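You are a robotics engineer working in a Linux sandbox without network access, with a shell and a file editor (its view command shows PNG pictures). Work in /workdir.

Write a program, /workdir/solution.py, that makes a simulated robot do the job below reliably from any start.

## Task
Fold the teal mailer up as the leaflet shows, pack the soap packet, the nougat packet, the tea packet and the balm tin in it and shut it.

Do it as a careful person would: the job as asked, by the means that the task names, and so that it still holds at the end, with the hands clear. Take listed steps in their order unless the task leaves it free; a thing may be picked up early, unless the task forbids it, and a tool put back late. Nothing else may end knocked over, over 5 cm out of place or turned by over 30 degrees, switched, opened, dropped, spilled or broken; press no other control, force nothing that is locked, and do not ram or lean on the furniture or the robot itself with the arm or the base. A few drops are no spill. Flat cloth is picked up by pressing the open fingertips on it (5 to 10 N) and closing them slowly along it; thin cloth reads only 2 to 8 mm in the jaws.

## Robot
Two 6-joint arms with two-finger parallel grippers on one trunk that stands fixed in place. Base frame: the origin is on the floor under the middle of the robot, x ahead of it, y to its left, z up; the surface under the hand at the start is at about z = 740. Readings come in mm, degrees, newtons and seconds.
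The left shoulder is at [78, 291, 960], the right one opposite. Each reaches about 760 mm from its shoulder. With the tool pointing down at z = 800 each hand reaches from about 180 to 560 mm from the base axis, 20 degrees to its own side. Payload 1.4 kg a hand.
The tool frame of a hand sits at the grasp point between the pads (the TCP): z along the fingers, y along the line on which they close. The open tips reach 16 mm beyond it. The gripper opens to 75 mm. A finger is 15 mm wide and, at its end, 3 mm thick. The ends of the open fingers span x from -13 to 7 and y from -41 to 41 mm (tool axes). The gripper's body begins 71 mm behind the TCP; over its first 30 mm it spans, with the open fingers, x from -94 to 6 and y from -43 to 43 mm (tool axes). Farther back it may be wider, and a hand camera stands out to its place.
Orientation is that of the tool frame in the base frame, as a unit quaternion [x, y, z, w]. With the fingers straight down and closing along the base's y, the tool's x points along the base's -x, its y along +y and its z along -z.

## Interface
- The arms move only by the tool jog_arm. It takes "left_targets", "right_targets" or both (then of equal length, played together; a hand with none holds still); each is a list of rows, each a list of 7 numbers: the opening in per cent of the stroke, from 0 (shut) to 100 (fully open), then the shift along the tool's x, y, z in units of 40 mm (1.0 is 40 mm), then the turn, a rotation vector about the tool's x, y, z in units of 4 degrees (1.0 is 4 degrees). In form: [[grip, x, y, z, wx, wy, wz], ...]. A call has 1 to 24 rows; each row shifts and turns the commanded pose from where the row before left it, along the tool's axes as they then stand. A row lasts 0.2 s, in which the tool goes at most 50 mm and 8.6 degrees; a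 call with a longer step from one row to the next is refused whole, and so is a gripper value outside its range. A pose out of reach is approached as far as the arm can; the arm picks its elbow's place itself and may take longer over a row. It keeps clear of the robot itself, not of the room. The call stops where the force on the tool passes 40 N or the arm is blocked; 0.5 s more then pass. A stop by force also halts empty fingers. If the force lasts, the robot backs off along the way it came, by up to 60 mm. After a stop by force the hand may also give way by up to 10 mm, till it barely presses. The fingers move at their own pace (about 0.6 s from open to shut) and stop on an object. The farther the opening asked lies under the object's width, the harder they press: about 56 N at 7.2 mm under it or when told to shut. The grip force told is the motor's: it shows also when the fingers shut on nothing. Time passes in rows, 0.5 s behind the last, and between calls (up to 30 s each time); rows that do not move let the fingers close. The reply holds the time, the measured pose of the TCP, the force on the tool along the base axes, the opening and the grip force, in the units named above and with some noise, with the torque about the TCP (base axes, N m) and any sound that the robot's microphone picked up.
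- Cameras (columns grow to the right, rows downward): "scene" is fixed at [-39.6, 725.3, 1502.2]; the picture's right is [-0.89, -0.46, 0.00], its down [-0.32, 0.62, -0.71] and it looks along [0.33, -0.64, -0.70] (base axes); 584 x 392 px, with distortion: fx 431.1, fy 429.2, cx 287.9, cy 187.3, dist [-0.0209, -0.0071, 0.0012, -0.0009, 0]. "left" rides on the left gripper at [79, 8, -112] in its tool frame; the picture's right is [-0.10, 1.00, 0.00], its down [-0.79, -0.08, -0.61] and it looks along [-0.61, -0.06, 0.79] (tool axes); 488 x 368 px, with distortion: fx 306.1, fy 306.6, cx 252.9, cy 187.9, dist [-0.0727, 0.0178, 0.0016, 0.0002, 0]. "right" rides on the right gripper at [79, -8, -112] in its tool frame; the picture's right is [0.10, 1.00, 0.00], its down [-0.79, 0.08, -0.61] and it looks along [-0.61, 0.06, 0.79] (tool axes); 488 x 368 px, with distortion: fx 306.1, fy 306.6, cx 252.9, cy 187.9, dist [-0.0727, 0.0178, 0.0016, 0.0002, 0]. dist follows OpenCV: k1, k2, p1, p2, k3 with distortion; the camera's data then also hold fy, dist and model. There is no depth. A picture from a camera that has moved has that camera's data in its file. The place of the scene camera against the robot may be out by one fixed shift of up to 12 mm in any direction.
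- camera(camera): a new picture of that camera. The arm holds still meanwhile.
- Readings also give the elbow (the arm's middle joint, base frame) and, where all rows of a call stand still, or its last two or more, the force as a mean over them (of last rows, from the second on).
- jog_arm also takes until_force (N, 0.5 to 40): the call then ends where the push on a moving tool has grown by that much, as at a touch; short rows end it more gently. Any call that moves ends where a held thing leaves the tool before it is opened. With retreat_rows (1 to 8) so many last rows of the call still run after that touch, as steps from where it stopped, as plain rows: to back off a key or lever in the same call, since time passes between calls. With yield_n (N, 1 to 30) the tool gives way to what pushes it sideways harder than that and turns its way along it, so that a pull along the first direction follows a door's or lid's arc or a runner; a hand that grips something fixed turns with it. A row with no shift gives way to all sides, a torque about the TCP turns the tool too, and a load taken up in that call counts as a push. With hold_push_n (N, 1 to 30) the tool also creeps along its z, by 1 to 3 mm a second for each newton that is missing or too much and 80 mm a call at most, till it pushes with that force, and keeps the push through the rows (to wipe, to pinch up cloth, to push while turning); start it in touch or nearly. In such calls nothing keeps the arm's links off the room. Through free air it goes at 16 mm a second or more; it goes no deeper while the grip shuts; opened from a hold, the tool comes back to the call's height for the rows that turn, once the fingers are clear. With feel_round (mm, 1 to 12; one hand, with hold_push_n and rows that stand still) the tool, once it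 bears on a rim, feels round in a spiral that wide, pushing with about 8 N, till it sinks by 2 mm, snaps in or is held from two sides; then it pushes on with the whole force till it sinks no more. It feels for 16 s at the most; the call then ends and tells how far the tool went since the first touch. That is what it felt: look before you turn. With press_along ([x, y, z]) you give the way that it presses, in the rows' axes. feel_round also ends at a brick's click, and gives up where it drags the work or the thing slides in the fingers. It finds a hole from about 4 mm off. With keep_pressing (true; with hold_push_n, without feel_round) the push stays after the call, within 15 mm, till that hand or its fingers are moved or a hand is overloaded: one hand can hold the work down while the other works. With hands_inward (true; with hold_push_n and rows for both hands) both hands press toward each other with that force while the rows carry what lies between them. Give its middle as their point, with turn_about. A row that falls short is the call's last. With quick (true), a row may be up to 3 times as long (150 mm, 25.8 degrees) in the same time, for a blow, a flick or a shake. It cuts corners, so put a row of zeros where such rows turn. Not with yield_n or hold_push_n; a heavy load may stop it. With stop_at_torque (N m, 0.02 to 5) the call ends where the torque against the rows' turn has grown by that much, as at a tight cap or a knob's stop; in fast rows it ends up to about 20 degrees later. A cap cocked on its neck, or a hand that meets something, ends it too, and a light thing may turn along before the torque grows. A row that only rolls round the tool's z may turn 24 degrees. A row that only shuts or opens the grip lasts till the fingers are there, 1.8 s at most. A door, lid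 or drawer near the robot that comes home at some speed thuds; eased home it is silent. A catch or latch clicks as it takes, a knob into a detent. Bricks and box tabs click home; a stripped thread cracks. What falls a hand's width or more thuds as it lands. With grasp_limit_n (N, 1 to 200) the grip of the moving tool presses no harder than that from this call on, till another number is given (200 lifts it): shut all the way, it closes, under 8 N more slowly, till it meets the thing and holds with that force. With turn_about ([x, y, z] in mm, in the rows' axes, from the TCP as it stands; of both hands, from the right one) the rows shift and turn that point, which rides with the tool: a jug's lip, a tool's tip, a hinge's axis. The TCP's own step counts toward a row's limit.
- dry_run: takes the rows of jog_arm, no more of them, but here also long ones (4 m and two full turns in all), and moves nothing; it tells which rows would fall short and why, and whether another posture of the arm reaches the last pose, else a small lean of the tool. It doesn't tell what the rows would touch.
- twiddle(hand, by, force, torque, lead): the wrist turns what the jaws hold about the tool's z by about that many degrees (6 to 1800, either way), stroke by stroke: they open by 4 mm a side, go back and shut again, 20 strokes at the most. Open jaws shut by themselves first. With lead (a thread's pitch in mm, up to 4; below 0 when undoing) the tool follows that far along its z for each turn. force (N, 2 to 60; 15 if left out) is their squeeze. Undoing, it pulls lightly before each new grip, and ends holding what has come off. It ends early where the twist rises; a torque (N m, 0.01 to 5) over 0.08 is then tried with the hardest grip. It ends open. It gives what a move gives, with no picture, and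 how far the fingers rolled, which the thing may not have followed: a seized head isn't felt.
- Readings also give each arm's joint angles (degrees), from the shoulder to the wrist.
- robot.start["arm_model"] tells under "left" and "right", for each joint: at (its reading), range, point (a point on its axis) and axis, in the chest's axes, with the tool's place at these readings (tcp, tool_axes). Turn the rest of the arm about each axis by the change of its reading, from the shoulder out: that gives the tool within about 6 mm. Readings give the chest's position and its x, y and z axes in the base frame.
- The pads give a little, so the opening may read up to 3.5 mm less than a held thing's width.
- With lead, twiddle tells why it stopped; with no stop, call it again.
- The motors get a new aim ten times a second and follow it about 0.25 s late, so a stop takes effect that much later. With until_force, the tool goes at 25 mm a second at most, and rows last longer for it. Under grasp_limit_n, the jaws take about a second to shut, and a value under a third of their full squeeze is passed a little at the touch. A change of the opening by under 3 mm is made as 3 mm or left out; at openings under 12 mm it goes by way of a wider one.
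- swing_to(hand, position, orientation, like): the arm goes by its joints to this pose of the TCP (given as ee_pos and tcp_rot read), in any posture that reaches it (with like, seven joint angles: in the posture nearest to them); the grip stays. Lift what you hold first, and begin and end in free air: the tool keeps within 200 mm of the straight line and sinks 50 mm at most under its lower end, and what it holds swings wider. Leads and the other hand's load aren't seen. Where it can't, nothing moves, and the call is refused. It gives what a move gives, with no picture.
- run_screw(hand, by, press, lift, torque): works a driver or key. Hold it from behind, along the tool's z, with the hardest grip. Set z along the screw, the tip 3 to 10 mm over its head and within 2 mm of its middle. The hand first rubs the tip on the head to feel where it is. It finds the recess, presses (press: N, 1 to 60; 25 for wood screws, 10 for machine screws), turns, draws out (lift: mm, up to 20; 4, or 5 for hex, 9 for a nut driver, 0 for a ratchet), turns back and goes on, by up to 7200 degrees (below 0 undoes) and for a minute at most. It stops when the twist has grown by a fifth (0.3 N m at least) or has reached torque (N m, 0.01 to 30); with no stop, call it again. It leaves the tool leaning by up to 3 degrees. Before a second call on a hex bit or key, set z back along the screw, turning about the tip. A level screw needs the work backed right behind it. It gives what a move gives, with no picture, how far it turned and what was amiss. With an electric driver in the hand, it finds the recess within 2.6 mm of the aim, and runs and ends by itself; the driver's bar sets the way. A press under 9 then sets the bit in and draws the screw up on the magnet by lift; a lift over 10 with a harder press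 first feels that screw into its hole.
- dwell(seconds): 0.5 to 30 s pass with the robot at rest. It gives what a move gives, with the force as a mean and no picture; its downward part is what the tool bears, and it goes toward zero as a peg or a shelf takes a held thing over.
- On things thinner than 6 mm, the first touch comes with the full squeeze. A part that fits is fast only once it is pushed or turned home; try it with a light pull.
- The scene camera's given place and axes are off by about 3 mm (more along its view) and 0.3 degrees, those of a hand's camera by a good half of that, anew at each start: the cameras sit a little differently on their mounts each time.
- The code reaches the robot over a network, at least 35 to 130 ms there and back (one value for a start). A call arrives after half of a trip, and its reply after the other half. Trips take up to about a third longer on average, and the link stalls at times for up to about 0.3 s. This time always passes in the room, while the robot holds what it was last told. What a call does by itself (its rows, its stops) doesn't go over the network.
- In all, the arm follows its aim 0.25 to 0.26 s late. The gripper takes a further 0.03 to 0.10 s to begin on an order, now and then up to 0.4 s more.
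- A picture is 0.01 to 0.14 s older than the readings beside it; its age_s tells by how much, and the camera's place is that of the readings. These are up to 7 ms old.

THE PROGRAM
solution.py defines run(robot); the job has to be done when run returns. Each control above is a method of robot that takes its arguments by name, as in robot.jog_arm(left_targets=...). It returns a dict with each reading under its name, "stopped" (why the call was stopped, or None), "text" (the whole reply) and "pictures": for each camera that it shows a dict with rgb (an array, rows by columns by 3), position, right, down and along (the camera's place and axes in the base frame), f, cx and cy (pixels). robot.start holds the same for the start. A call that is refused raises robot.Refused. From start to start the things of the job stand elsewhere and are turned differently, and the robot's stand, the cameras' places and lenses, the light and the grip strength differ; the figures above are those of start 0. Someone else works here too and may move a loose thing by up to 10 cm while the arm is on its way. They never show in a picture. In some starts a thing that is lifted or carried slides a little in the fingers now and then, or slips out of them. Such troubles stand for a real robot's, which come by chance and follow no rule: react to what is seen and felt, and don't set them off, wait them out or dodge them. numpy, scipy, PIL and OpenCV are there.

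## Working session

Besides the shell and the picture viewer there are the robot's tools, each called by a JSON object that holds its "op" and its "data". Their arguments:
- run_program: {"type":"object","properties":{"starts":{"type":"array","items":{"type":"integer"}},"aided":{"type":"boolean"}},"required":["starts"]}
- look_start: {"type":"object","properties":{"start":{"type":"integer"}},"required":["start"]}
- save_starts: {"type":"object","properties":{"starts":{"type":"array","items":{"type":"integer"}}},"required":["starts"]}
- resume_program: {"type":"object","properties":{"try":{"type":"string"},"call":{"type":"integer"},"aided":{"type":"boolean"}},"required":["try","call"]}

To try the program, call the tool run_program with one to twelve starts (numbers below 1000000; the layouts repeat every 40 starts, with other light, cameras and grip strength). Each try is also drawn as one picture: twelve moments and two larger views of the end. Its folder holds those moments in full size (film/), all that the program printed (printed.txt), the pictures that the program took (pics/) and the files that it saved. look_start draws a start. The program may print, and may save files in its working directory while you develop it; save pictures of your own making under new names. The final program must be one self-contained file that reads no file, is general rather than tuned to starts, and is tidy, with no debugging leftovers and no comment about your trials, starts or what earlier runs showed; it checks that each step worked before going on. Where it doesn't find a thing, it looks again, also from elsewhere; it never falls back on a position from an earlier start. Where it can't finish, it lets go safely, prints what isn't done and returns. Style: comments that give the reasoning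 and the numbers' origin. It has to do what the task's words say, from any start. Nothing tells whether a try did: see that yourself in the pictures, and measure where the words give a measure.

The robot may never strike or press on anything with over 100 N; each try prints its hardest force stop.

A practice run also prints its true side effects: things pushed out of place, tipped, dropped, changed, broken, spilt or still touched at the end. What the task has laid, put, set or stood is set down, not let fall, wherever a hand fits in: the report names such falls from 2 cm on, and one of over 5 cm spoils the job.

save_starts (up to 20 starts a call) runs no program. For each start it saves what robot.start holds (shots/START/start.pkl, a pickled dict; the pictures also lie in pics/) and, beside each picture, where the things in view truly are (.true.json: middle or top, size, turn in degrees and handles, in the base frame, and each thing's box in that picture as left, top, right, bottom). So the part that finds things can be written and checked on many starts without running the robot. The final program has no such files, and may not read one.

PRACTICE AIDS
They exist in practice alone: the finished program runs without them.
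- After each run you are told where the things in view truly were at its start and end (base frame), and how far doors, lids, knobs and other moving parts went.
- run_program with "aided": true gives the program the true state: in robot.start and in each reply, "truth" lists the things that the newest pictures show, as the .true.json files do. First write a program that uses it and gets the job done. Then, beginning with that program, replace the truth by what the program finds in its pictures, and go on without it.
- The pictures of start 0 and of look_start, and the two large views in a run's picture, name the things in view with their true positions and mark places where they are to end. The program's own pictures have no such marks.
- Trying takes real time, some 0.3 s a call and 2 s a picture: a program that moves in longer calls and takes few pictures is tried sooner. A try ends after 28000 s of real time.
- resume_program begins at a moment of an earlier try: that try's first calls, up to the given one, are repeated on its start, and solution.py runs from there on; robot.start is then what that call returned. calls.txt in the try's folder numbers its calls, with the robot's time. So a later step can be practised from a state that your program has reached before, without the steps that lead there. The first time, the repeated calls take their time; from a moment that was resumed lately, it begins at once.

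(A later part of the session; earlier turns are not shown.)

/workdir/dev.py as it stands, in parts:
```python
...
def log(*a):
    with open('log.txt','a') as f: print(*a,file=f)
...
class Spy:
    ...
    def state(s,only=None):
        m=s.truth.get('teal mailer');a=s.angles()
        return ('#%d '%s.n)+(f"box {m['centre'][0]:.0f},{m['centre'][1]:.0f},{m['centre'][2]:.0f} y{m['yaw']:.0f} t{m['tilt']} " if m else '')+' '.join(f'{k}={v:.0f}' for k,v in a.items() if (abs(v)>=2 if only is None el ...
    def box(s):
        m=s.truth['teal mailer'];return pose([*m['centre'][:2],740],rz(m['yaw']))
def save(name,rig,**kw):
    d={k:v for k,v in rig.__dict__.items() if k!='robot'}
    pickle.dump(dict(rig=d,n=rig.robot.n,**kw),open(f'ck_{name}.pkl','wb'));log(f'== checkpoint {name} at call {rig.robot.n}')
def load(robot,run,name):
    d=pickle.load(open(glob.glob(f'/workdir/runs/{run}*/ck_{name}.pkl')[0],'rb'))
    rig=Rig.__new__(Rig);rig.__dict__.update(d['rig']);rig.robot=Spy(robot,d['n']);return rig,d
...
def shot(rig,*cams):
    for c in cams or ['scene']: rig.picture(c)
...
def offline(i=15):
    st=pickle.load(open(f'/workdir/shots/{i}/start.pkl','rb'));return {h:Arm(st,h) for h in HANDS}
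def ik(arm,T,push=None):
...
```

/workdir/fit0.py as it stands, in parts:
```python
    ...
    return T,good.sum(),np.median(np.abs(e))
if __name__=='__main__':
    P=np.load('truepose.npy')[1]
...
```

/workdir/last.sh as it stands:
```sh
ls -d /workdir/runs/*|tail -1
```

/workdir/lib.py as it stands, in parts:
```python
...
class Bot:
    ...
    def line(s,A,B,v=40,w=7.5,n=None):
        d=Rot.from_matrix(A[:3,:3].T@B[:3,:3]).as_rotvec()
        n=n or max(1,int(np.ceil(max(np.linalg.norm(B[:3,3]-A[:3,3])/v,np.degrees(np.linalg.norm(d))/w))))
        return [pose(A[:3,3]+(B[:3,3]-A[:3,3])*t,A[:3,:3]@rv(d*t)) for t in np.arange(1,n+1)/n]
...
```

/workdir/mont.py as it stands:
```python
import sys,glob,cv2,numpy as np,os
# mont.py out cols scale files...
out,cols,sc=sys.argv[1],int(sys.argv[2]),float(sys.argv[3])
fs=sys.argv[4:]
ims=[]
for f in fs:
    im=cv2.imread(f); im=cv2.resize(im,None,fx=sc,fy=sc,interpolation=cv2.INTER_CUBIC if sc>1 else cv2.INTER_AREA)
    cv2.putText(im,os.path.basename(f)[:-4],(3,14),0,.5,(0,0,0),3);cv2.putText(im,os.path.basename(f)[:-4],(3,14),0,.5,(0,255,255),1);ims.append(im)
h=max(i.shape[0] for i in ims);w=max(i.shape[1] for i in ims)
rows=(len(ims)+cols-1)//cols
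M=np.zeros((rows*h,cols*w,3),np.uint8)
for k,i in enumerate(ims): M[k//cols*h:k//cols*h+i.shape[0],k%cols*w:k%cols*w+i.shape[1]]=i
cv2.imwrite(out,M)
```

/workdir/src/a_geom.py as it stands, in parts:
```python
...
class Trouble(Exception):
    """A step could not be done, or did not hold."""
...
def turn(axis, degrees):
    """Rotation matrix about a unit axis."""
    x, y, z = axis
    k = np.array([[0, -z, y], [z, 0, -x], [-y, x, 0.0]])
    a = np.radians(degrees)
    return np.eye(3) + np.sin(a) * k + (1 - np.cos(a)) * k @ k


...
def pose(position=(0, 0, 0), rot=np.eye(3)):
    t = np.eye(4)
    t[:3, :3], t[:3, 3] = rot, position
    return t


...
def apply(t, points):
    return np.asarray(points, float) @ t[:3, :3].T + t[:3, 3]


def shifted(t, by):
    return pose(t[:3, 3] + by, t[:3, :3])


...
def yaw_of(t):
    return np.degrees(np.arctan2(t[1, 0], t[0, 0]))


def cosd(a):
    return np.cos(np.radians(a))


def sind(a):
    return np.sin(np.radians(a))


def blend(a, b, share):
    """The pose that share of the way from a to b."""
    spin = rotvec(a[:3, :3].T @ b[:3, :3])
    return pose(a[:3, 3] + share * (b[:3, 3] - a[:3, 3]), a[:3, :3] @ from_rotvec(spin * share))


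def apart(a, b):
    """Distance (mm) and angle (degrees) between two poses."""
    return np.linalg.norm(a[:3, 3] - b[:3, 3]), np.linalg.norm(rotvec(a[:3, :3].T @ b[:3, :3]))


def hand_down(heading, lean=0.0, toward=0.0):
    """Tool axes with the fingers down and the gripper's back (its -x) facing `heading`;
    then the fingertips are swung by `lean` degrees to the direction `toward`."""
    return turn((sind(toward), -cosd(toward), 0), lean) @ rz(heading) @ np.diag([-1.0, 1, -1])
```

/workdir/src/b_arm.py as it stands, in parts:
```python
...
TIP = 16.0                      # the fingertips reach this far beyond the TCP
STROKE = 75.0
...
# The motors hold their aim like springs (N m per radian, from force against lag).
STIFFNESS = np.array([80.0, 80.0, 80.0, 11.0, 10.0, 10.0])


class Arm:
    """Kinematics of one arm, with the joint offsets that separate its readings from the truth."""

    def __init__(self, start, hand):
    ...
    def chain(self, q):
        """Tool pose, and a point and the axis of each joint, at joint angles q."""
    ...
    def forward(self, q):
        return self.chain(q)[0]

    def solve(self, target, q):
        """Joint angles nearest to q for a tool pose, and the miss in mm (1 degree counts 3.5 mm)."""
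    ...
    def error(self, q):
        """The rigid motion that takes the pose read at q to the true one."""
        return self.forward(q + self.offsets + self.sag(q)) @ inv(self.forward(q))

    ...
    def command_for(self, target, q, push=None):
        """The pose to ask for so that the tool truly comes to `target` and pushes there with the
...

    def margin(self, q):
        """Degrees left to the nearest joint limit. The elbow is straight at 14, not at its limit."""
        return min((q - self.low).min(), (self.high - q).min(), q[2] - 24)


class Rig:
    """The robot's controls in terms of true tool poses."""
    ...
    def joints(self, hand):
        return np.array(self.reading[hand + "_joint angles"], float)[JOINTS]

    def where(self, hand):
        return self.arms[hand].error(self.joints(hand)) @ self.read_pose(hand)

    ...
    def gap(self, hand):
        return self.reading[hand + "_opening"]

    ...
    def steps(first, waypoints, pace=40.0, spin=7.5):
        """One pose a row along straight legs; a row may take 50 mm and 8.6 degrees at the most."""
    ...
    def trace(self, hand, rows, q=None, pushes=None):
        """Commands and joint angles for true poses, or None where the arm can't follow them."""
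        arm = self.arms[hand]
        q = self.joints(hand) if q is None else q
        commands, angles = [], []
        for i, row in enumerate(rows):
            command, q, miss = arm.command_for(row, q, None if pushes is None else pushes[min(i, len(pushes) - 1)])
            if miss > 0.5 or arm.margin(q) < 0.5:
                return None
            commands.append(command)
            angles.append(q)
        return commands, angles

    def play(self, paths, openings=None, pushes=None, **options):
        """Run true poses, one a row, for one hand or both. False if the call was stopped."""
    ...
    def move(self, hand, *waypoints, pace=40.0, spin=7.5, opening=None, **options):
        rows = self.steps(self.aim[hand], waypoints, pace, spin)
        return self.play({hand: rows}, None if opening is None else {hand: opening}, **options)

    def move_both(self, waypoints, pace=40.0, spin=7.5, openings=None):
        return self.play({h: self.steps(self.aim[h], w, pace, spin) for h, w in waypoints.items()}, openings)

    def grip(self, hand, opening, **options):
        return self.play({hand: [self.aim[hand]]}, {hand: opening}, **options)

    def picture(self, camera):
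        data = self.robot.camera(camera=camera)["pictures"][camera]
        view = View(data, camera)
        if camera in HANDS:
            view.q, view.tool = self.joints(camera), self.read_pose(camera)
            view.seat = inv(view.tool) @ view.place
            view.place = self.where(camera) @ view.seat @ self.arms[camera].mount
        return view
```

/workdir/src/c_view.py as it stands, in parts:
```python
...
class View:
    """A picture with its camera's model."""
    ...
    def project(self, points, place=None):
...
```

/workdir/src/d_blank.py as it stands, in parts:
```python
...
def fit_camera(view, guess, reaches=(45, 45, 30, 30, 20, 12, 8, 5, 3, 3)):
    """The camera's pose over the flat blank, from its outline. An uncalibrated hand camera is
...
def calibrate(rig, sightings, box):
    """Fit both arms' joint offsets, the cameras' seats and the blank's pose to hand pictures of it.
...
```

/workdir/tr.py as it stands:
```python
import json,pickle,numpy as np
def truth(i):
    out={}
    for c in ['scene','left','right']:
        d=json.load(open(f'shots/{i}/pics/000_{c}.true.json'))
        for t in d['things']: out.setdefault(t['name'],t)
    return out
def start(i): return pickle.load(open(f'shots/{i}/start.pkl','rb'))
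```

{"op": "resume_program", "data": {"try": "023_start15", "call": 60, "aided": true}}

```text
start 15: the program ran to its end; ended at 198 s after 33 calls; force stops 0; side effects: welcome mailer front is still touched; picture: runs/024_start15/film.png
truly, at the start (base frame, mm): teal mailer middle [333.0, -41.0, 741.0], turned -85.0 degrees; soap packet middle [413.0, 387.0, 751.0], turned -46.0 degrees; teal mailer inside top [337.0, -41.0, 743.0], turned -85.0 degrees; nougat packet middle [245.0, 243.0, 750.0], turned 126.0 degrees; tea packet middle [601.0, -251.0, 751.0], turned -11.0 degrees; balm tin middle [394.0, -432.0, 751.0], turned 116.0 degrees; teal mailer left wall top middle [319.0, 118.0, 741.0], turned to 0.0 degrees (shut 90.0, open 0.0); teal mailer left outer wall middle [322.0, 86.0, 741.0], turned to -0.0 degrees (shut 90.0, open 0.0); teal mailer left inner wall middle [316.0, 150.0, 741.0], turned to 0.0 degrees (shut 90.0, open 0.0); teal mailer left front ear middle [239.0, 71.0, 741.0], turned to -0.0 degrees (shut 90.0, open 0.0); teal mailer left back ear middle [406.0, 86.0, 741.0], turned to 0.0 degrees (shut 90.0, open 0.0); teal mailer right front ear middle [260.0, -168.0, 741.0], turned to -0.0 degrees (shut 90.0, open 0.0); teal mailer right outer wall middle [345.0, -168.0, 741.0], turned to -0.0 degrees (shut 90.0, open 0.0); teal mailer right wall top middle [348.0, -200.0, 741.0], turned to 0.0 degrees (shut 90.0, open 0.0); teal mailer right inner wall middle [350.0, -232.0, 741.0], turned to 0.0 degrees (shut 90.0, open 0.0); teal mailer front wall middle [248.0, -49.0, 741.0], turned to 0.0 degrees (shut 90.0, open 0.0)
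truly, at the end (base frame, mm): teal mailer middle [371.0, -40.0, 742.0], turned -91.0 degrees; soap packet middle [413.0, 387.0, 751.0], turned -46.0 degrees; teal mailer inside top [375.0, -40.0, 743.0], turned -91.0 degrees; nougat packet middle [245.0, 243.0, 750.0], turned 126.0 degrees; tea packet middle [601.0, -251.0, 751.0], turned -11.0 degrees; balm tin middle [394.0, -432.0, 751.0], turned 116.0 degrees; teal mailer right front ear middle [285.0, -159.0, 742.0], turned to 0.0 degrees (shut 90.0, open 0.0); teal mailer right outer wall middle [369.0, -168.0, 742.0], turned to 0.0 degrees (shut 90.0, open 0.0); teal mailer front wall middle [286.0, -39.0, 741.0], turned to 0.0 degrees (shut 90.0, open 0.0); teal mailer left front ear middle [289.0, 77.0, 755.0], turned to 33.1 degrees (shut 90.0, open 0.0); teal mailer right wall top middle [369.0, -200.0, 742.0], turned to -0.0 degrees (shut 90.0, open 0.0); teal mailer right inner wall middle [369.0, -232.0, 742.0], turned to 0.0 degrees (shut 90.0, open 0.0); teal mailer left outer wall middle [373.0, 87.0, 742.0], turned to 0.0 degrees (shut 90.0, open 0.0); teal mailer left wall top middle [373.0, 120.0, 742.0], turned to -0.0 degrees (shut 90.0, open 0.0); teal mailer right back ear middle [454.0, -161.0, 742.0], turned to 0.0 degrees (shut 90.0, open 0.0); teal mailer left inner wall middle [374.0, 151.0, 742.0], turned to 0.0 degrees (shut 90.0, open 0.0)
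truly, parts that move: teal mailer left wall top turns from 90 (shut) to 0 (open) degrees: 0 at the start, 0 to 0 on the way, -0 at the end; teal mailer left outer wall turns from 90 (shut) to 0 (open) degrees: -0 at the start, -0 to -0 on the way, 0 at the end; teal mailer left inner wall turns from 90 (shut) to 0 (open) degrees: 0 at the start, 0 to 0 on the way, 0 at the end; teal mailer left front ear turns from 90 (shut) to 0 (open) degrees: -0 at the start, -0 to 142.4 on the way, 33.1 at the end; teal mailer left back ear turns from 90 (shut) to 0 (open) degrees: 0 at the start, 0 to 0 on the way, 0 at the end; teal mailer right front ear turns from 90 (shut) to 0 (open) degrees: -0 at the start, -0 to -0 on the way, 0 at the end; teal mailer right outer wall turns from 90 (shut) to 0 (open) degrees: -0 at the start, -0 to -0 on the way, 0 at the end; teal mailer right wall top turns from 90 (shut) to 0 (open) degrees: 0 at the start, 0 to 0 on the way, -0 at the end
```

```bash
cd /workdir; cat $(sh last.sh)/log.txt
```

```text
100 0 98.6 98.6 rest 47.9
100 0 99.9 99.9 rest 50.4
100 0 97.8 97.8 rest 51.6
100 0 100.6 100.6 rest 53.0
100 5 99.1 99.1 rest 56.7
100 25 100.1 100.1 rest 58.2
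100 0 98.9 98.9 rest 58.2
140 0 142.1 142.1 rest 71.0
140 20 142.4 142.4 rest 84.9
back to 59.0 rest 68.3
back to 33.7 rest 60.2
back to 6.9 rest 33.1
wall 142
```

```bash
cd /workdir; cat > rect.py <<'E'
from dev import *
import sys
def rect(v,x0=0,x1=900,y0=-600,y1=600,s=4,z=740):
    X,Y=np.meshgrid(np.arange(x1,x0,-s),np.arange(y1,y0,-s),indexing='ij')
    p=v.project(np.stack([X,Y,0*X+z],-1)).astype(np.float32)
    return cv2.remap(v.rgb,p[...,0],p[...,1],cv2.INTER_LINEAR)
if __name__=='__main__':
    ims=[]
    for i in range(20):
        st=pickle.load(open(f'shots/{i}/start.pkl','rb'));im=rect(View(st['pictures']['scene'],'scene')).copy()
        for x in range(100,900,100): cv2.line(im,(0,(900-x)//4),(300 if x in(300,600) else 12,(900-x)//4),(255,255,255) ,1)
        cv2.putText(im,str(i),(15,16),0,.6,(255,255,0),2);ims.append(im)
    M=np.vstack([np.hstack(ims[r*5:r*5+5]) for r in range(4)]);cv2.imwrite('v/a.png',M[...,::-1])
E
python rect.py; python -c "
import numpy as np;p=np.load('/workdir/truepose.npy');p[:,2]=np.degrees(p[:,2]);print(np.round(p).astype(int).tolist())"
```

```text
[[308, 36, -134], [455, -31, -176], [465, -70, -57], [314, 166, -51], [462, -21, -52], [451, 113, -127], [422, -94, 67], [501, 51, 84], [376, -87, -10], [437, -33, 172], [303, -163, -14], [408, 15, -169], [447, -105, -127], [409, -154, 32], [533, 69, 144], [333, -41, -85], [542, 43, 123], [342, -65, 116], [470, 43, -113], [573, -69, 95]]
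```

View /workdir/v/a.png

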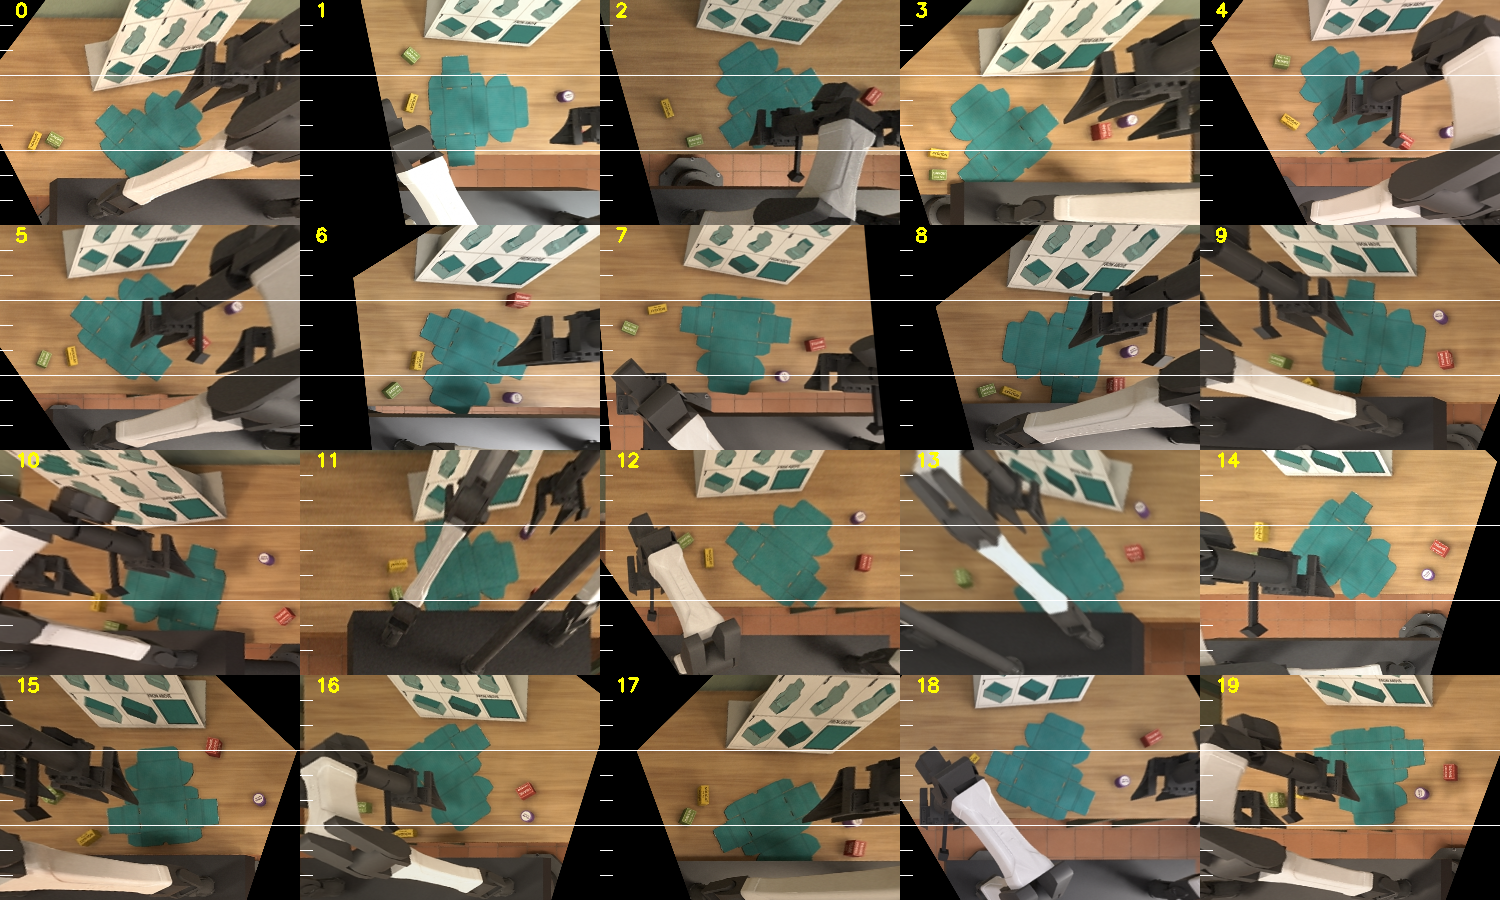

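```bash
cd /workdir; cat runs/007*/solution.py | head -50; cat runs/007*/log.txt | tail -8; python - <<'E'
from tr import *
for t in truth(8):
    if 'mailer' not in t['name']: print(t['name'],t['centre'],t['yaw'])
E
```

```text
import sys; sys.path.insert(0,'/workdir')
from dev import *
def run(robot):
    spy=Spy(robot);rig=Rig(spy)
    park={h:pose([200,450*rig.arms[h].side,1000],hand_down(30*rig.arms[h].side)) for h in HANDS}
    rig.move_both({h:[park[h]] for h in HANDS})
    rig.picture('scene');B=spy.box();S=[]
    for h in HANDS:
        sg=rig.arms[h].side
        for x,y,z,hd,ln,tw in [(300,120,930,-30,-10,-30),(330,0,860,-100,0,0),(400,60,840,20,10,0),(330,60,830,-70,25,-90),(260,0,850,-40,15,90),(420,-40,870,-50,20,-40)]:
            rig.move(h,pose([x,y*sg-40,z],hand_down(hd*sg,ln,tw*sg)));rig.grip(h,75)
            v=rig.picture(h);f=fit_camera(v,inv(B)@v.place)
            log(h,None if f is None else len(f[1][0]))
            if f: S.append((v,*f))
        rig.move(h,pose([300,150*sg,930],hand_down(-30*sg)),park[h])
    t=time.time();B2,e=calibrate(rig,S,B);log(time.time()-t,e,B2[:3,3],yaw_of(B2),np.load('/workdir/truepose.npy')[15]*[1,1,57.296])
    for h in HANDS: log(rig.arms[h].offsets,rig.arms[h].mount[:3,3])
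    rig.picture('scene')
    save('cal',rig,B=B2)
    B=B2
    for h in HANDS:
        sg=rig.arms[h].side;R=hand_down(90-45*sg)
        rig.move(h,pose([300,150*sg,930],hand_down(-30*sg)),tipT(B,[-40*sg,0,30],R),opening=0)
        for z in [10,7,5,3,1,-1,-3,-5,-8,-11,-14,10]:
            rig.move(h,tipT(B,[-40*sg,0,z],R))
            log(h,z,apply(inv(B)@rig.where(h),[0,0,TIP]),rig.force(h))
        rig.move(h,pose([300,150*sg,930],hand_down(-30*sg)),park[h])
right 1 [38.8 -0.4  3. ] [-0.2  0.3  1.1]
right -1 [38.8 -0.4  2.7] [-1.7 -2.7  3.8]
right -3 [39.1 -0.2  2.7] [-0.7 -0.4  3.3]
right -5 [39.2 -0.   2.6] [-0.5 -1.   4.9]
right -8 [38.8 -0.3  2.5] [-0.8 -1.3  5. ]
right -11 [39.2 -0.1  2.3] [-1.4 -1.3  6.3]
right -14 [39.1 -0.1  2.2] [-2.7 -2.5  9.1]
right 10 [42.3 -5.6  5.3] [ 0.8  0.1 -2.4]Traceback (most recent call last):
  File "<stdin>", line 3, in <module>
TypeError: string indices must be integers, not 'str'
```

```bash
cd /workdir; cat > fitbody.py <<'E'
from dev import *
m,c,recs=pickle.load(open('dry.pkl','rb'))
arms={h:Arm({'arm_model':m,'chest position':c},h) for h in HANDS}
import re
G=np.array([[95,0,-112],[-94,43,-71],[-94,-43,-71],[-94,43,-101],[-94,-43,-101],[6,43,-71],[6,-43,-71],[6,43,-101],[6,-43,-101]],float)
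rows=[]
for r in recs:
    for h in HANDS:
        bad=bool(re.search(h+r" hand would fall short: row 1\b[^\n]*robot's body",r['text']))
        T=r['paths'][h][0]
        if T[0,3]>430: continue
        q,_=arms[h].solve(T,r['q'][h]);_,P,_=arms[h].chain(q)
        pts=np.r_[apply(T,G),P[3:6]];rad=np.r_[15,[0]*8,40,40,35]
        rows.append((bad,pts,rad))
print(len(rows),sum(r[0] for r in rows))
best=[]
for X in range(120,220,10):
  for z0,z1 in[(800,900),(840,900),(840,880),(860,920),(820,860)]:
    d=np.array([(np.hypot(np.maximum(p[:,0]-X,0),np.maximum(np.maximum(z0-p[:,2],p[:,2]-z1),0))-r).min() for b,p,r in rows]);b=np.array([r[0] for r in rows])
    for t in(0,10,20,30): best.append((((d>t)&b).sum()*3+((d<=t)&~b).sum(),X,z0,z1,t,((d>t)&b).sum(),((d<=t)&~b).sum()))
print(sorted(best)[:6])
E
python fitbody.py; cat tr.py
```

```text
2558 93
[(np.int64(102), 150, 820, 860, 30, np.int64(3), np.int64(93)), (np.int64(106), 150, 820, 860, 20, np.int64(21), np.int64(43)), (np.int64(107), 160, 820, 860, 20, np.int64(10), np.int64(77)), (np.int64(109), 140, 820, 860, 30, np.int64(18), np.int64(55)), (np.int64(109), 150, 840, 880, 20, np.int64(9), np.int64(82)), (np.int64(109), 170, 820, 860, 10, np.int64(18), np.int64(55))]
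import json,pickle,numpy as np
def truth(i):
    out={}
    for c in ['scene','left','right']:
        d=json.load(open(f'shots/{i}/pics/000_{c}.true.json'))
        for t in d['things']: out.setdefault(t['name'],t)
    return out
def start(i): return pickle.load(open(f'shots/{i}/start.pkl','rb'))
```

```bash
cd /workdir; python - <<'E'
s=open('src/b_arm.py').read()
s=s.replace('''STIFFNESS = np.array([80.0, 80.0, 80.0, 11.0, 10.0, 10.0])
''','''STIFFNESS = np.array([80.0, 80.0, 80.0, 11.0, 10.0, 10.0])
# Corners of the gripper's body and the hand camera (tool frame). They must keep out of the
# plate that carries the arms, which with the robot's own margin reaches to x = 188.
HULL = np.array([(x, y, z) for x in (-94, 6) for y in (-43, 43) for z in (-71, -101)] + [(95, 0, -112)], float)
PLATE_FRONT, PLATE_BOTTOM, PLATE_TOP = 188.0, 790.0, 905.0
''')
s=s.replace('''    def margin(self, q):''','''    def posture(self, target):
        """Joint angles for a true pose, whatever the arm's present ones; None if out of reach."""
        bearing = np.degrees(np.arctan2(target[1, 3] - self.points[0, 1], target[0, 3] - self.points[0, 0]))
        for roll in (0, -80, 80):
            _, q, miss = self.command_for(target, np.array([-bearing, 40, 85, 45, 90, roll]))
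            if miss < 0.5:
                return q
        return None

    def margin(self, q):''')
s=s.replace('''            if miss > 0.5 or arm.margin(q) < 0.5:
                return None
''','''            x, _, z = apply(command, HULL).T
            if miss > 0.5 or arm.margin(q) < 0.5 or ((x < PLATE_FRONT) & (z > PLATE_BOTTOM) & (z < PLATE_TOP)).any():
                return None
''')
s=s.replace('''    def move_both(self''','''    def ease(self, hand, waypoints, pushes=None):
        """The least joint margin along these poses; -1 if the arm can't take them all."""
        q = self.arms[hand].posture(waypoints[0])
        traced = None if q is None else self.trace(hand, waypoints, q, pushes)
        return -1 if traced is None else min(self.arms[hand].margin(q) for q in traced[1])

    def route(self, hand, goal):
        """Rows to a pose in free air. The position goes straight, but the turn follows the joints,
        since the shortest turn may lie beyond the wrist's range."""
        arm, start = self.arms[hand], self.aim[hand]
        first, last = self.joints(hand), arm.posture(goal)
        if last is None:
            raise Trouble(f"the {hand} arm can't reach where it has to go")
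        count = int(max(np.abs(last - first).max() / 6.5, apart(start, goal)[0] / 36, apart(start, goal)[1] / 6.5)) + 1
        shares = np.arange(1, count + 1) / count
        swung = [arm.error(q) @ arm.forward(q) for q in first + shares[:, None] * (last - first)]
        straight = [pose(blend(start, goal, s)[:3, 3], t[:3, :3]) for s, t in zip(shares, swung)]
        if self.trace(hand, straight) is not None:
            return straight
        return [shifted(t, (0, 0, max(0, s[2, 3] - t[2, 3]))) for s, t in zip(straight, swung)]

    def travel(self, goals, openings=None):
        if not self.play({h: self.route(h, goal) for h, goal in goals.items()}, openings):
            raise Trouble("an arm was stopped on its way")

    def settle(self, hand, target, rounds=2, most=25.0):
        """Make up for the lag that friction and load leave between the aim and the hand."""
        for _ in range(rounds):
            lag = apply(target, (0, 0, TIP)) - apply(self.where(hand), (0, 0, TIP))
            lead = self.aim[hand][:3, 3] + lag - target[:3, 3]
            if np.linalg.norm(lag) < 1.2 or np.linalg.norm(lead) > most:
                break
            self.play({hand: [shifted(self.aim[hand], lag)] * 2})

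    def move_both(self''')
open('src/b_arm.py','w').write(s)
E
cat > src/f_fold.py <<'E'
# ----------------------------------------------------------------- folding

UP = np.array([0.0, 0.0, 1.0])


def level(degrees):
    return np.array([cosd(degrees), sind(degrees), 0.0])


def other(hand):
    return RIGHT if hand == LEFT else LEFT


class Crease:
    """A point on a crease of the blank lying on the table, the direction from its flap to
    the panel that the flap folds onto, and the flap's length."""

    def __init__(self, x, y, inward, length):
        self.point, self.inward, self.length = np.array([x, y, 0.0]), inward, length

    def arc(self, radius, angle):
        """The point of the flap's underside at this radius when it is folded by `angle`."""
        across, out = level(self.inward), CARD / 2
        return (self.point + UP * out + radius * (UP * sind(angle) - across * cosd(angle))
                - out * (UP * cosd(angle) + across * sind(angle)))


class Folder:
    """Hand movements on the mailer, given in its frame."""

    def __init__(self, rig):
        self.rig = rig
        self.box = np.eye(4)

    def at(self, point, rot, jaw=0.0):
        """The tool pose that puts the fingertips (or the one `jaw` mm along the tool's y) on a point."""
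        return self.box @ pose(np.asarray(point, float) - rot @ (0, jaw, TIP), rot)

    def tip(self, hand, jaw=0.0):
        return apply(inv(self.box) @ self.rig.where(hand), (0, jaw, TIP))

    def choose(self, hand, options, path_of):
        """Of several ways to hold the hand, the one that keeps farthest from the joints' limits."""
        scores = [self.rig.ease(hand, path_of(option)) for option in options]
        if max(scores) < 0:
            raise Trouble(f"the {hand} arm can't reach the mailer there")
        return options[int(np.argmax(scores))]

    def park(self, *hands):
        self.rig.travel({h: pose((230, 400 * self.rig.arms[h].side, 1000), hand_down(0)) for h in hands})

    def rise(self, hand, by=70.0):
        aim = self.rig.aim[hand]
        self.rig.play({hand: [aim] + self.rig.steps(aim, [shifted(aim, UP * by)], 25)})

    def press(self, hand, target, force, jaw=0.0):
        """Come down on a pose from 12 mm above, slowly as the table is hard, and lean on it."""
        rig = self.rig
        rows = rig.steps(rig.aim[hand], [shifted(target, UP * 12)], 25)
        rows += rig.steps(rows[-1], [target], 4)
        pushes = [np.zeros(3)] * len(rows) + [(0, 0, -f, jaw) for f in np.linspace(3, force, 5)]
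        rig.play({hand: rows + [target] * 6}, pushes={hand: pushes})

    def hold(self, hand, point, lean, toward, force=15.0):
        """Pin the card down with shut fingertips."""
        def target(heading):
            return self.at((*point, CARD + 3 * sind(lean)), hand_down(heading, lean, toward))

        heading = self.choose(hand, (toward + 90, toward - 90), lambda h: [target(h)])
        self.rig.travel({hand: shifted(target(heading), UP * 80)}, {hand: 0})
        self.press(hand, target(heading), force)
        note('hold', self.tip(hand), self.rig.force(hand))

    def prise_path(self, crease, heading, pitch=0.0):
        across = level(crease.inward)
        jaw = np.sign(hand_down(heading)[:, 1] @ across) / 2
        inside = (STROKE - crease.length) * 0.55

        def rolled(angle, width):
            rot = turn(np.cross(UP, across), angle) @ hand_down(heading, pitch, heading)
            return self.at(crease.point + across * inside + UP * CARD, rot, jaw * width)

        return rolled, jaw, crease.length + inside

    def prise(self, hand, crease, roll=22.0):
        """Lift a flap off the table. No fingertip gets under flat card, so one finger presses beside
        the crease while the other squeezes the flap's edge, and the hand rolls about the first."""
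        rig = self.rig

        def path(option):
            rolled, _, width = self.prise_path(crease, *option)
            return [rolled(0, STROKE), rolled(roll, width)]

        option = self.choose(hand, [(crease.inward + s, p) for s in (90, -90) for p in (0, 15)], path)
        rolled, jaw, width = self.prise_path(crease, *option)
        flat, force = -2.5, 22.0        # the outer finger stands on the table, a card's thickness lower
        rig.travel({hand: shifted(rolled(flat, STROKE), UP * 60)}, {hand: STROKE})
        self.press(hand, rolled(flat, STROKE), force, 0.7 * jaw * STROKE)
        rig.play({hand: [rolled(flat, width)] * 6}, {hand: 0}, {hand: [(0, 0, -force, 0.85 * jaw * width)]},
                 grasp_limit_n=12)
        caught = rig.gap(hand)
        note('prise', option, 'caught', caught, width, self.tip(hand, jaw * caught))
        rows = [rolled(a, width) for a in np.arange(flat, roll, 2.5)] + [rolled(roll, width)] * 8
        rig.play({hand: rows}, pushes={hand: [(0, 0, -force, 1.1 * jaw * width)]})
        kept = rig.gap(hand)
        note('  kept', kept)
        rig.play({hand: [rolled(roll, width)] * 3}, {hand: STROKE}, {hand: [(0, 0, -force, jaw * width)]},
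                 grasp_limit_n=200)
        self.rise(hand, 60)
        note('  off')
        return caught > crease.length - 3

    def raise_back(self, lifter):
        rig, holder = self.rig, other(lifter)
        tuck, back = Crease(0, 224.3, -90, 51.5), Crease(0, 56.4, -90, 58)
        self.prise(lifter, tuck)
        self.hold(holder, (0, -25), 50, 90)

        def path(heading):
            marks = [((0, 290, 14), 55), ((0, 290, 3), 55), ((0, 266, 3), 55), ((0, 262, 30), 55), ((0, 245, 80), 57),
                     ((0, 205, 125), 58), ((0, 140, 90), 58), (back.arc(60, 58), 58), (back.arc(48, 75), 55),
                     (back.arc(47, 100), 45), (back.arc(47, 125), 35), (back.arc(47, 148), 30)]
            return [self.at(p, hand_down(heading, lean, -90)) for p, lean in marks]

        marks = path(self.choose(lifter, (0, 180), path))
        rig.travel({lifter: shifted(marks[0], UP * 50)}, {lifter: 0})
        rig.move(lifter, marks[0], pace=20)
        rig.move(lifter, *marks[1:3], pace=5)
        note('under', self.tip(lifter))
        for m in marks[3:]:
            rig.move(lifter, m, pace=12)
            note('  ', self.tip(lifter), rig.force(lifter))
        rig.settle(lifter, marks[-1])
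        note('settled', self.tip(lifter), rig.force(lifter))
        shot(rig, 'scene')
        rig.robot.dwell(seconds=15)
        rig.move(lifter, *marks[-2:-5:-1], self.at((0, 130, 60), inv(self.box)[:3, :3] @ marks[-4][:3, :3]), pace=15)
        note('back off')
E
cat >> dev.py <<'E'
SPY=[None]
def note(*a): log(*a,'|',SPY[0].state() if SPY[0] else '')
_load=load
def load(robot,run,name):
    rig,d=_load(robot,run,name);SPY[0]=rig.robot;return rig,d
def fresh(robot):
    SPY[0]=Spy(robot);return Rig(SPY[0])
def truebox(spy):
    m=spy.truth['teal mailer'];B=pose([*m['centre'][:2],740],rz(m['yaw']));P=[];Q=[]
    for k,t in spy.truth.items():
        for nm,x in(('left outer wall',-98.3),('right outer wall',98.3)):
            if k.endswith(nm): P.append([x,0]);Q.append(t['pivot'][:2])
        for nm,y in(('front wall',-56.4),('back wall',56.4)):
            if k.endswith(nm): P.append([0,y]);Q.append(t['pivot'][:2])
    P=np.array(P+[[0,0]],float);Q=np.array(Q+[m['centre'][:2]])
    f=lambda x:np.r_[(P@rz(x[2])[:2,:2].T+x[:2]-Q).ravel(),x[2]-m['yaw']]
    x=least_squares(f,[*m['centre'][:2],m['yaw']]).x;return pose([x[0],x[1],740],rz(x[2]))
E
cat > solution.py <<'E'
import sys; sys.path.insert(0,'/workdir')
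from dev import *
@guarded
def run(robot):
    rig=fresh(robot);spy=rig.robot;F=Folder(rig);F.park(*HANDS)
    rig.picture('scene');B=spy.box();S=[];c=apply(B,[0,55,0])
    for h in HANDS:
        sg=rig.arms[h].side
        for x,y,z,hd,ln,tw in [(300,120,930,-30,-10,-30),(330,0,860,-100,0,0),(400,60,840,20,10,0),(330,60,830,-70,25,-90),(260,0,850,-40,15,90),(420,-40,870,-50,20,-40)]:
            T=pose([x+np.clip(c[0]-388,-20,30),y*sg+.7*c[1],z],hand_down(hd*sg,ln,tw*sg))
            if rig.ease(h,[T])<0: log('skip');continue
            rig.travel({h:T});rig.grip(h,75)
            v=rig.picture(h);f=fit_camera(v,inv(B)@v.place)
            log(h,None if f is None else len(f[1][0]))
            if f: S.append((v,*f))
        F.park(h)
    B2,e=calibrate(rig,S,B);log(e,B2[:3,3],yaw_of(B2),np.load('/workdir/truepose.npy')[8]*[1,1,57.296])
    rig.picture('scene');save('cal',rig,B=B2)
    F.box=B2;F.raise_back(LEFT);rig.picture('scene');save('back',rig,B=B2)
E
```

```text
(no output)
```

{"op": "run_program", "data": {"starts": [8], "aided": true}}

```text
start 8: the program ran to its end; ended at 115 s after 67 calls; force stops 0; side effects: welcome mailer is still touched; picture: runs/025_start8/film.png
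truly, at the start (base frame, mm): teal mailer middle [376.0, -87.0, 741.0], turned -10.0 degrees; soap packet middle [225.0, 265.0, 751.0], turned -72.0 degrees; teal mailer inside top [376.0, -83.0, 743.0], turned -10.0 degrees; nougat packet middle [215.0, 170.0, 750.0], turned 69.0 degrees; tea packet middle [242.0, -246.0, 751.0], turned 179.0 degrees; balm tin middle [375.0, -298.0, 751.0], turned 119.0 degrees; teal mailer left lid wing middle [299.0, 100.0, 741.0], turned to 0.0 degrees (shut 90.0, open 0.0); teal mailer lid middle [405.0, 80.0, 741.0], turned to -0.0 degrees (shut 90.0, open 0.0); teal mailer left back ear middle [273.0, 17.0, 741.0], turned to 0.0 degrees (shut 90.0, open 0.0); teal mailer tuck flap middle [419.0, 159.0, 741.0], turned to -0.0 degrees (shut 90.0, open 0.0); teal mailer back wall middle [391.0, -2.0, 741.0], turned to -0.0 degrees (shut 90.0, open 0.0); teal mailer left outer wall middle [250.0, -64.0, 741.0], turned to -0.0 degrees (shut 90.0, open 0.0); teal mailer left front ear middle [243.0, -148.0, 741.0], turned to -0.0 degrees (shut 90.0, open 0.0); teal mailer left wall top middle [218.0, -59.0, 741.0], turned to 0.0 degrees (shut 90.0, open 0.0); teal mailer front wall middle [361.0, -171.0, 741.0], turned to 0.0 degrees (shut 90.0, open 0.0); teal mailer left inner wall middle [187.0, -53.0, 741.0], turned to 0.0 degrees (shut 90.0, open 0.0)
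truly, at the end (base frame, mm): teal mailer middle [377.0, -94.0, 741.0], turned -12.0 degrees; soap packet middle [225.0, 265.0, 751.0], turned -72.0 degrees; teal mailer inside top [378.0, -90.0, 743.0], turned -12.0 degrees; nougat packet middle [215.0, 170.0, 750.0], turned 69.0 degrees; tea packet middle [242.0, -246.0, 751.0], turned 179.0 degrees; balm tin middle [375.0, -298.0, 751.0], turned 119.0 degrees; teal mailer front wall middle [359.0, -177.0, 742.0], turned to 0.1 degrees (shut 90.0, open 0.0); teal mailer lid middle [392.0, -20.0, 853.0], turned to 1.0 degrees (shut 90.0, open 0.0); teal mailer back wall middle [390.0, -34.0, 770.0], turned to 80.0 degrees (shut 90.0, open 0.0); teal mailer left front ear middle [242.0, -152.0, 742.0], turned to 0.0 degrees (shut 90.0, open 0.0); teal mailer right front ear middle [477.0, -201.0, 742.0], turned to 0.0 degrees (shut 90.0, open 0.0); teal mailer right outer wall middle [502.0, -120.0, 742.0], turned to 0.0 degrees (shut 90.0, open 0.0); teal mailer left back ear middle [272.0, -9.0, 769.0], turned to -1.1 degrees (shut 90.0, open 0.0); teal mailer right lid wing middle [498.0, -43.0, 854.0], turned to 0.0 degrees (shut 90.0, open 0.0); teal mailer right back ear middle [507.0, -58.0, 769.0], turned to -1.1 degrees (shut 90.0, open 0.0); teal mailer right wall top middle [533.0, -127.0, 742.0], turned to 0.0 degrees (shut 90.0, open 0.0)
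truly, parts that move: teal mailer left lid wing turns from 90 (shut) to 0 (open) degrees: 0 at the start, 0 to 0.1 on the way, 0.1 at the end; teal mailer lid turns from 90 (shut) to 0 (open) degrees: -0 at the start, -0 to 14 on the way, 1 at the end; teal mailer left back ear turns from 90 (shut) to 0 (open) degrees: 0 at the start, -5.7 to 0 on the way, -1.1 at the end; teal mailer tuck flap turns from 90 (shut) to 0 (open) degrees: -0 at the start, -0 to 25.6 on the way, 10.2 at the end; teal mailer back wall turns from 90 (shut) to 0 (open) degrees: -0 at the start, -0 to 137.5 on the way, 80 at the end; teal mailer left outer wall turns from 90 (shut) to 0 (open) degrees: -0 at the start, -0 to 0.1 on the way, 0 at the end; teal mailer left front ear turns from 90 (shut) to 0 (open) degrees: -0 at the start, -0 to -0 on the way, 0 at the end; teal mailer left wall top turns from 90 (shut) to 0 (open) degrees: 0 at the start, 0 to 0 on the way, 0 at the end
```

```bash
cd /workdir; cat $(sh last.sh)/log.txt
```

```text
left 252
left 84
left 131
left 149
left 109
left 126
right 208
right 136
right 138
right 136
right 63
right 138
0.7740191054475006 [379.5 -87.2 740. ] -9.97122663654341 [375.7 -86.8 -10. ]
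== checkpoint cal at call 41
prise (0, 15) caught 62.8 64.425 [ -3.  216.6  -0.3] | #44 box 376,-84,742 y-10 t0 
  kept 48.4 | #45 box 376,-84,742 y-10 t0 T=26
  off | #47 box 376,-86,742 y-10 t0 T=7
hold [  1.1 -28.4  -1.5] [-0.2  0.5 13.9] | #49 box 376,-86,741 y-10 t0 T=7
under [  0.1 272.5  -0.8] | #52 box 376,-86,741 y-10 t0 T=8
   [  0.1 269.7  24.1] [ 1.9  1.4 -0.8] | #53 box 376,-86,741 y-10 t0 B=3 lid=3 T=11
   [  1.  255.1  70.1] [-1.1  0.1 -0.6] | #54 box 376,-86,741 y-10 t0 B=10 lid=10 T=15
   [  1.5 214.1 116. ] [ 7.1  3.5 -1.9] | #55 box 376,-86,742 y-10 t0 B=25 lid=14 T=16
   [  2.6 151.4  87.4] [1.3 4.  1.5] | #56 box 376,-87,741 y-10 t0 B=37 lid=12 T=11
   [  0.9 100.6  57.4] [-5.7  8.1  6.6] | #57 box 377,-94,741 y-12 t0 B=48 lid=8 T=10
   [ 2.6 81.3 45.1] [3.  5.3 0.6] | #58 box 377,-94,741 y-12 t0 B=56 lid=4 T=10
   [ 1.5 62.3 53.3] [-0.1  5.6  3.9] | #59 box 377,-94,741 y-12 t0 B=77 T=10
   [ 0.7 31.8 53.1] [1.8 1.9 4.1] | #60 box 377,-94,741 y-12 t0 B=108 T=10
   [ 0.1 13.  43. ] [1.5 1.4 2.6] | #61 box 377,-94,741 y-12 t0 B=130
settled [ 1.8 14.1 31. ] [-4.5  3.   7.5] | #63 box 377,-94,741 y-12 t0 B=138 T=10 lbe=-5 rbe=-5
back off | #66 box 377,-94,741 y-12 t0 B=80 T=10
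== checkpoint back at call 67
wall 129
```

```bash
cd /workdir; d=$(sh last.sh); ls $d/pics | grep png | tail -3; python mont.py v/a.png 2 1.3 $(ls $d/pics/*scene.png | tail -2)
```

```text
049_scene.png
079_scene.png
083_scene.png
```

View /workdir/v/a.png

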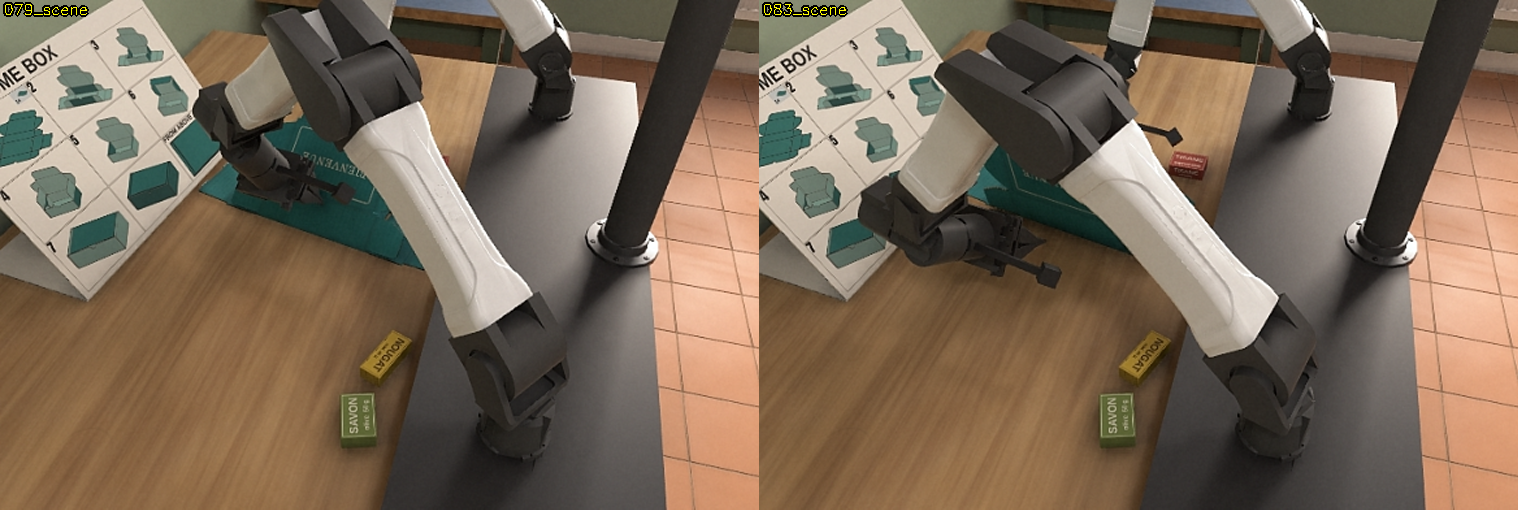

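```bash
cd /workdir; python - <<'E'
s=open('src/f_fold.py').read()
a=s.index("        def path(heading):\n            marks = [((0, 290")
s=s[:a]+'''        marks = [((0, 290, 14), 55), ((0, 290, 3), 55), ((0, 266, 3), 55), ((0, 262, 30), 55), ((0, 245, 80), 57),
                 ((0, 205, 125), 58), ((0, 160, 150), 58), ((0, 115, 140), 58), ((0, 88, 95), 58),
                 (back.arc(52, 80), 55), (back.arc(50, 100), 45), (back.arc(50, 125), 35), (back.arc(50, 152), 30)]
        self.sweep(lifter, marks, -90, 15, 4)
        self.rise(holder, 15)
        rig.move(holder, shifted(rig.aim[holder], self.box[:3, :3] @ (0, -70, 70)))

    def sweep(self, hand, marks, inward, seconds, retrace):
        """Slide shut fingertips under a prised flap, carry it over, and hold it there for the crease
        to set. `marks` are tip points with the hand's lean; the first three lead under the flap."""
        rig = self.rig

        def path(heading):
            return [self.at(p, hand_down(heading, lean, inward)) for p, lean in marks]

        poses = path(self.choose(hand, (inward + 90, inward - 90), path))
        rig.travel({hand: shifted(poses[0], UP * 50)}, {hand: 0})
        rig.move(hand, poses[0], pace=20)
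        rig.move(hand, *poses[1:3], pace=5)
        note('under', self.tip(hand))
        rig.move(hand, *poses[3:], pace=12)
        rig.settle(hand, poses[-1])
        note('settled', self.tip(hand), rig.force(hand))
        rig.robot.dwell(seconds=seconds)
        back = poses[-2:-1 - retrace:-1]
        rig.move(hand, *back, shifted(back[-1], self.box[:3, :3] @ (UP * 25 - 45 * level(inward))), pace=15)
        note('back off')

    def carry(self, hand, goal, lid=90.0):
        """Take the blank by the top of its standing lid and set it down at `goal`."""
        rig, start = self.rig, self.box
        top = Crease(0, 56.4, -90, 219).arc(160, lid)

        def path(heading):
            grasp = inv(start) @ self.at(top, hand_down(heading))
            return [shifted(blend(start, goal, s), UP * up) @ grasp
                    for s, up in ((0, 80), (0, 0), (0, 50), (0.33, 50), (0.67, 50), (1, 50), (1, 0), (1, 80))]

        poses = path(self.choose(hand, (0, 180), path))
        rig.move(hand, pose((*rig.aim[hand][:2, 3], poses[0][2, 3]), rig.aim[hand][:3, :3]))
        rig.travel({hand: poses[0]}, {hand: STROKE})
        rig.move(hand, poses[1], pace=15)
        rig.grip(hand, 0)
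        note('gripped', rig.gap(hand))
        rig.move(hand, *poses[2:6], pace=12, spin=4)
        note('carried')
        rig.move(hand, poses[6], pace=8)
        rig.grip(hand, STROKE)
        rig.move(hand, poses[7], pace=20)
        self.box = goal
        note('put')

    def raise_front(self, hand):
        side = -self.rig.arms[hand].side
        front = Crease(65 * side, -56.4, 90, 58.2)
        self.prise(hand, front)
        self.hold(other(hand), (-45 * side, 15), 35, 90 - 90 * side)
        x = front.point[0]
        marks = [((x, -128, 14), 45), ((x, -128, 3), 45), ((x, -108, 3), 45)]
        marks += [(front.arc(r, a), lean) for r, a, lean in
                  ((50, 15, 45), (48, 35, 45), (46, 60, 40), (46, 90, 35), (48, 120, 30), (50, 152, 25))]
        self.sweep(hand, marks, 90, 15, 4)
'''
open('src/f_fold.py','w').write(s)
E
cat >> dev.py <<'E'
def cheat(F,off=(3.8,-.4,0)):
    F.rig.picture('scene');F.box=shifted(truebox(F.rig.robot),off);note('box',F.box[:2,3],round(yaw_of(F.box),1))
E
cat > solution.py <<'E'
import sys; sys.path.insert(0,'/workdir')
from dev import *
@guarded
def run(robot):
    rig,d=load(robot,'025','cal');spy=rig.robot;F=Folder(rig);F.box=d['B']
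    F.raise_back(LEFT);F.park(RIGHT);cheat(F);save('back',rig,B=F.box)
    F.carry(LEFT,pose([430,0,740],rz(-90)),87);F.park(LEFT);cheat(F);save('turned',rig,B=F.box)
    F.raise_front(LEFT);F.rise(RIGHT,120);F.rise(LEFT);F.park(*HANDS);cheat(F);save('front',rig,B=F.box)
E
```

```text
(no output)
```

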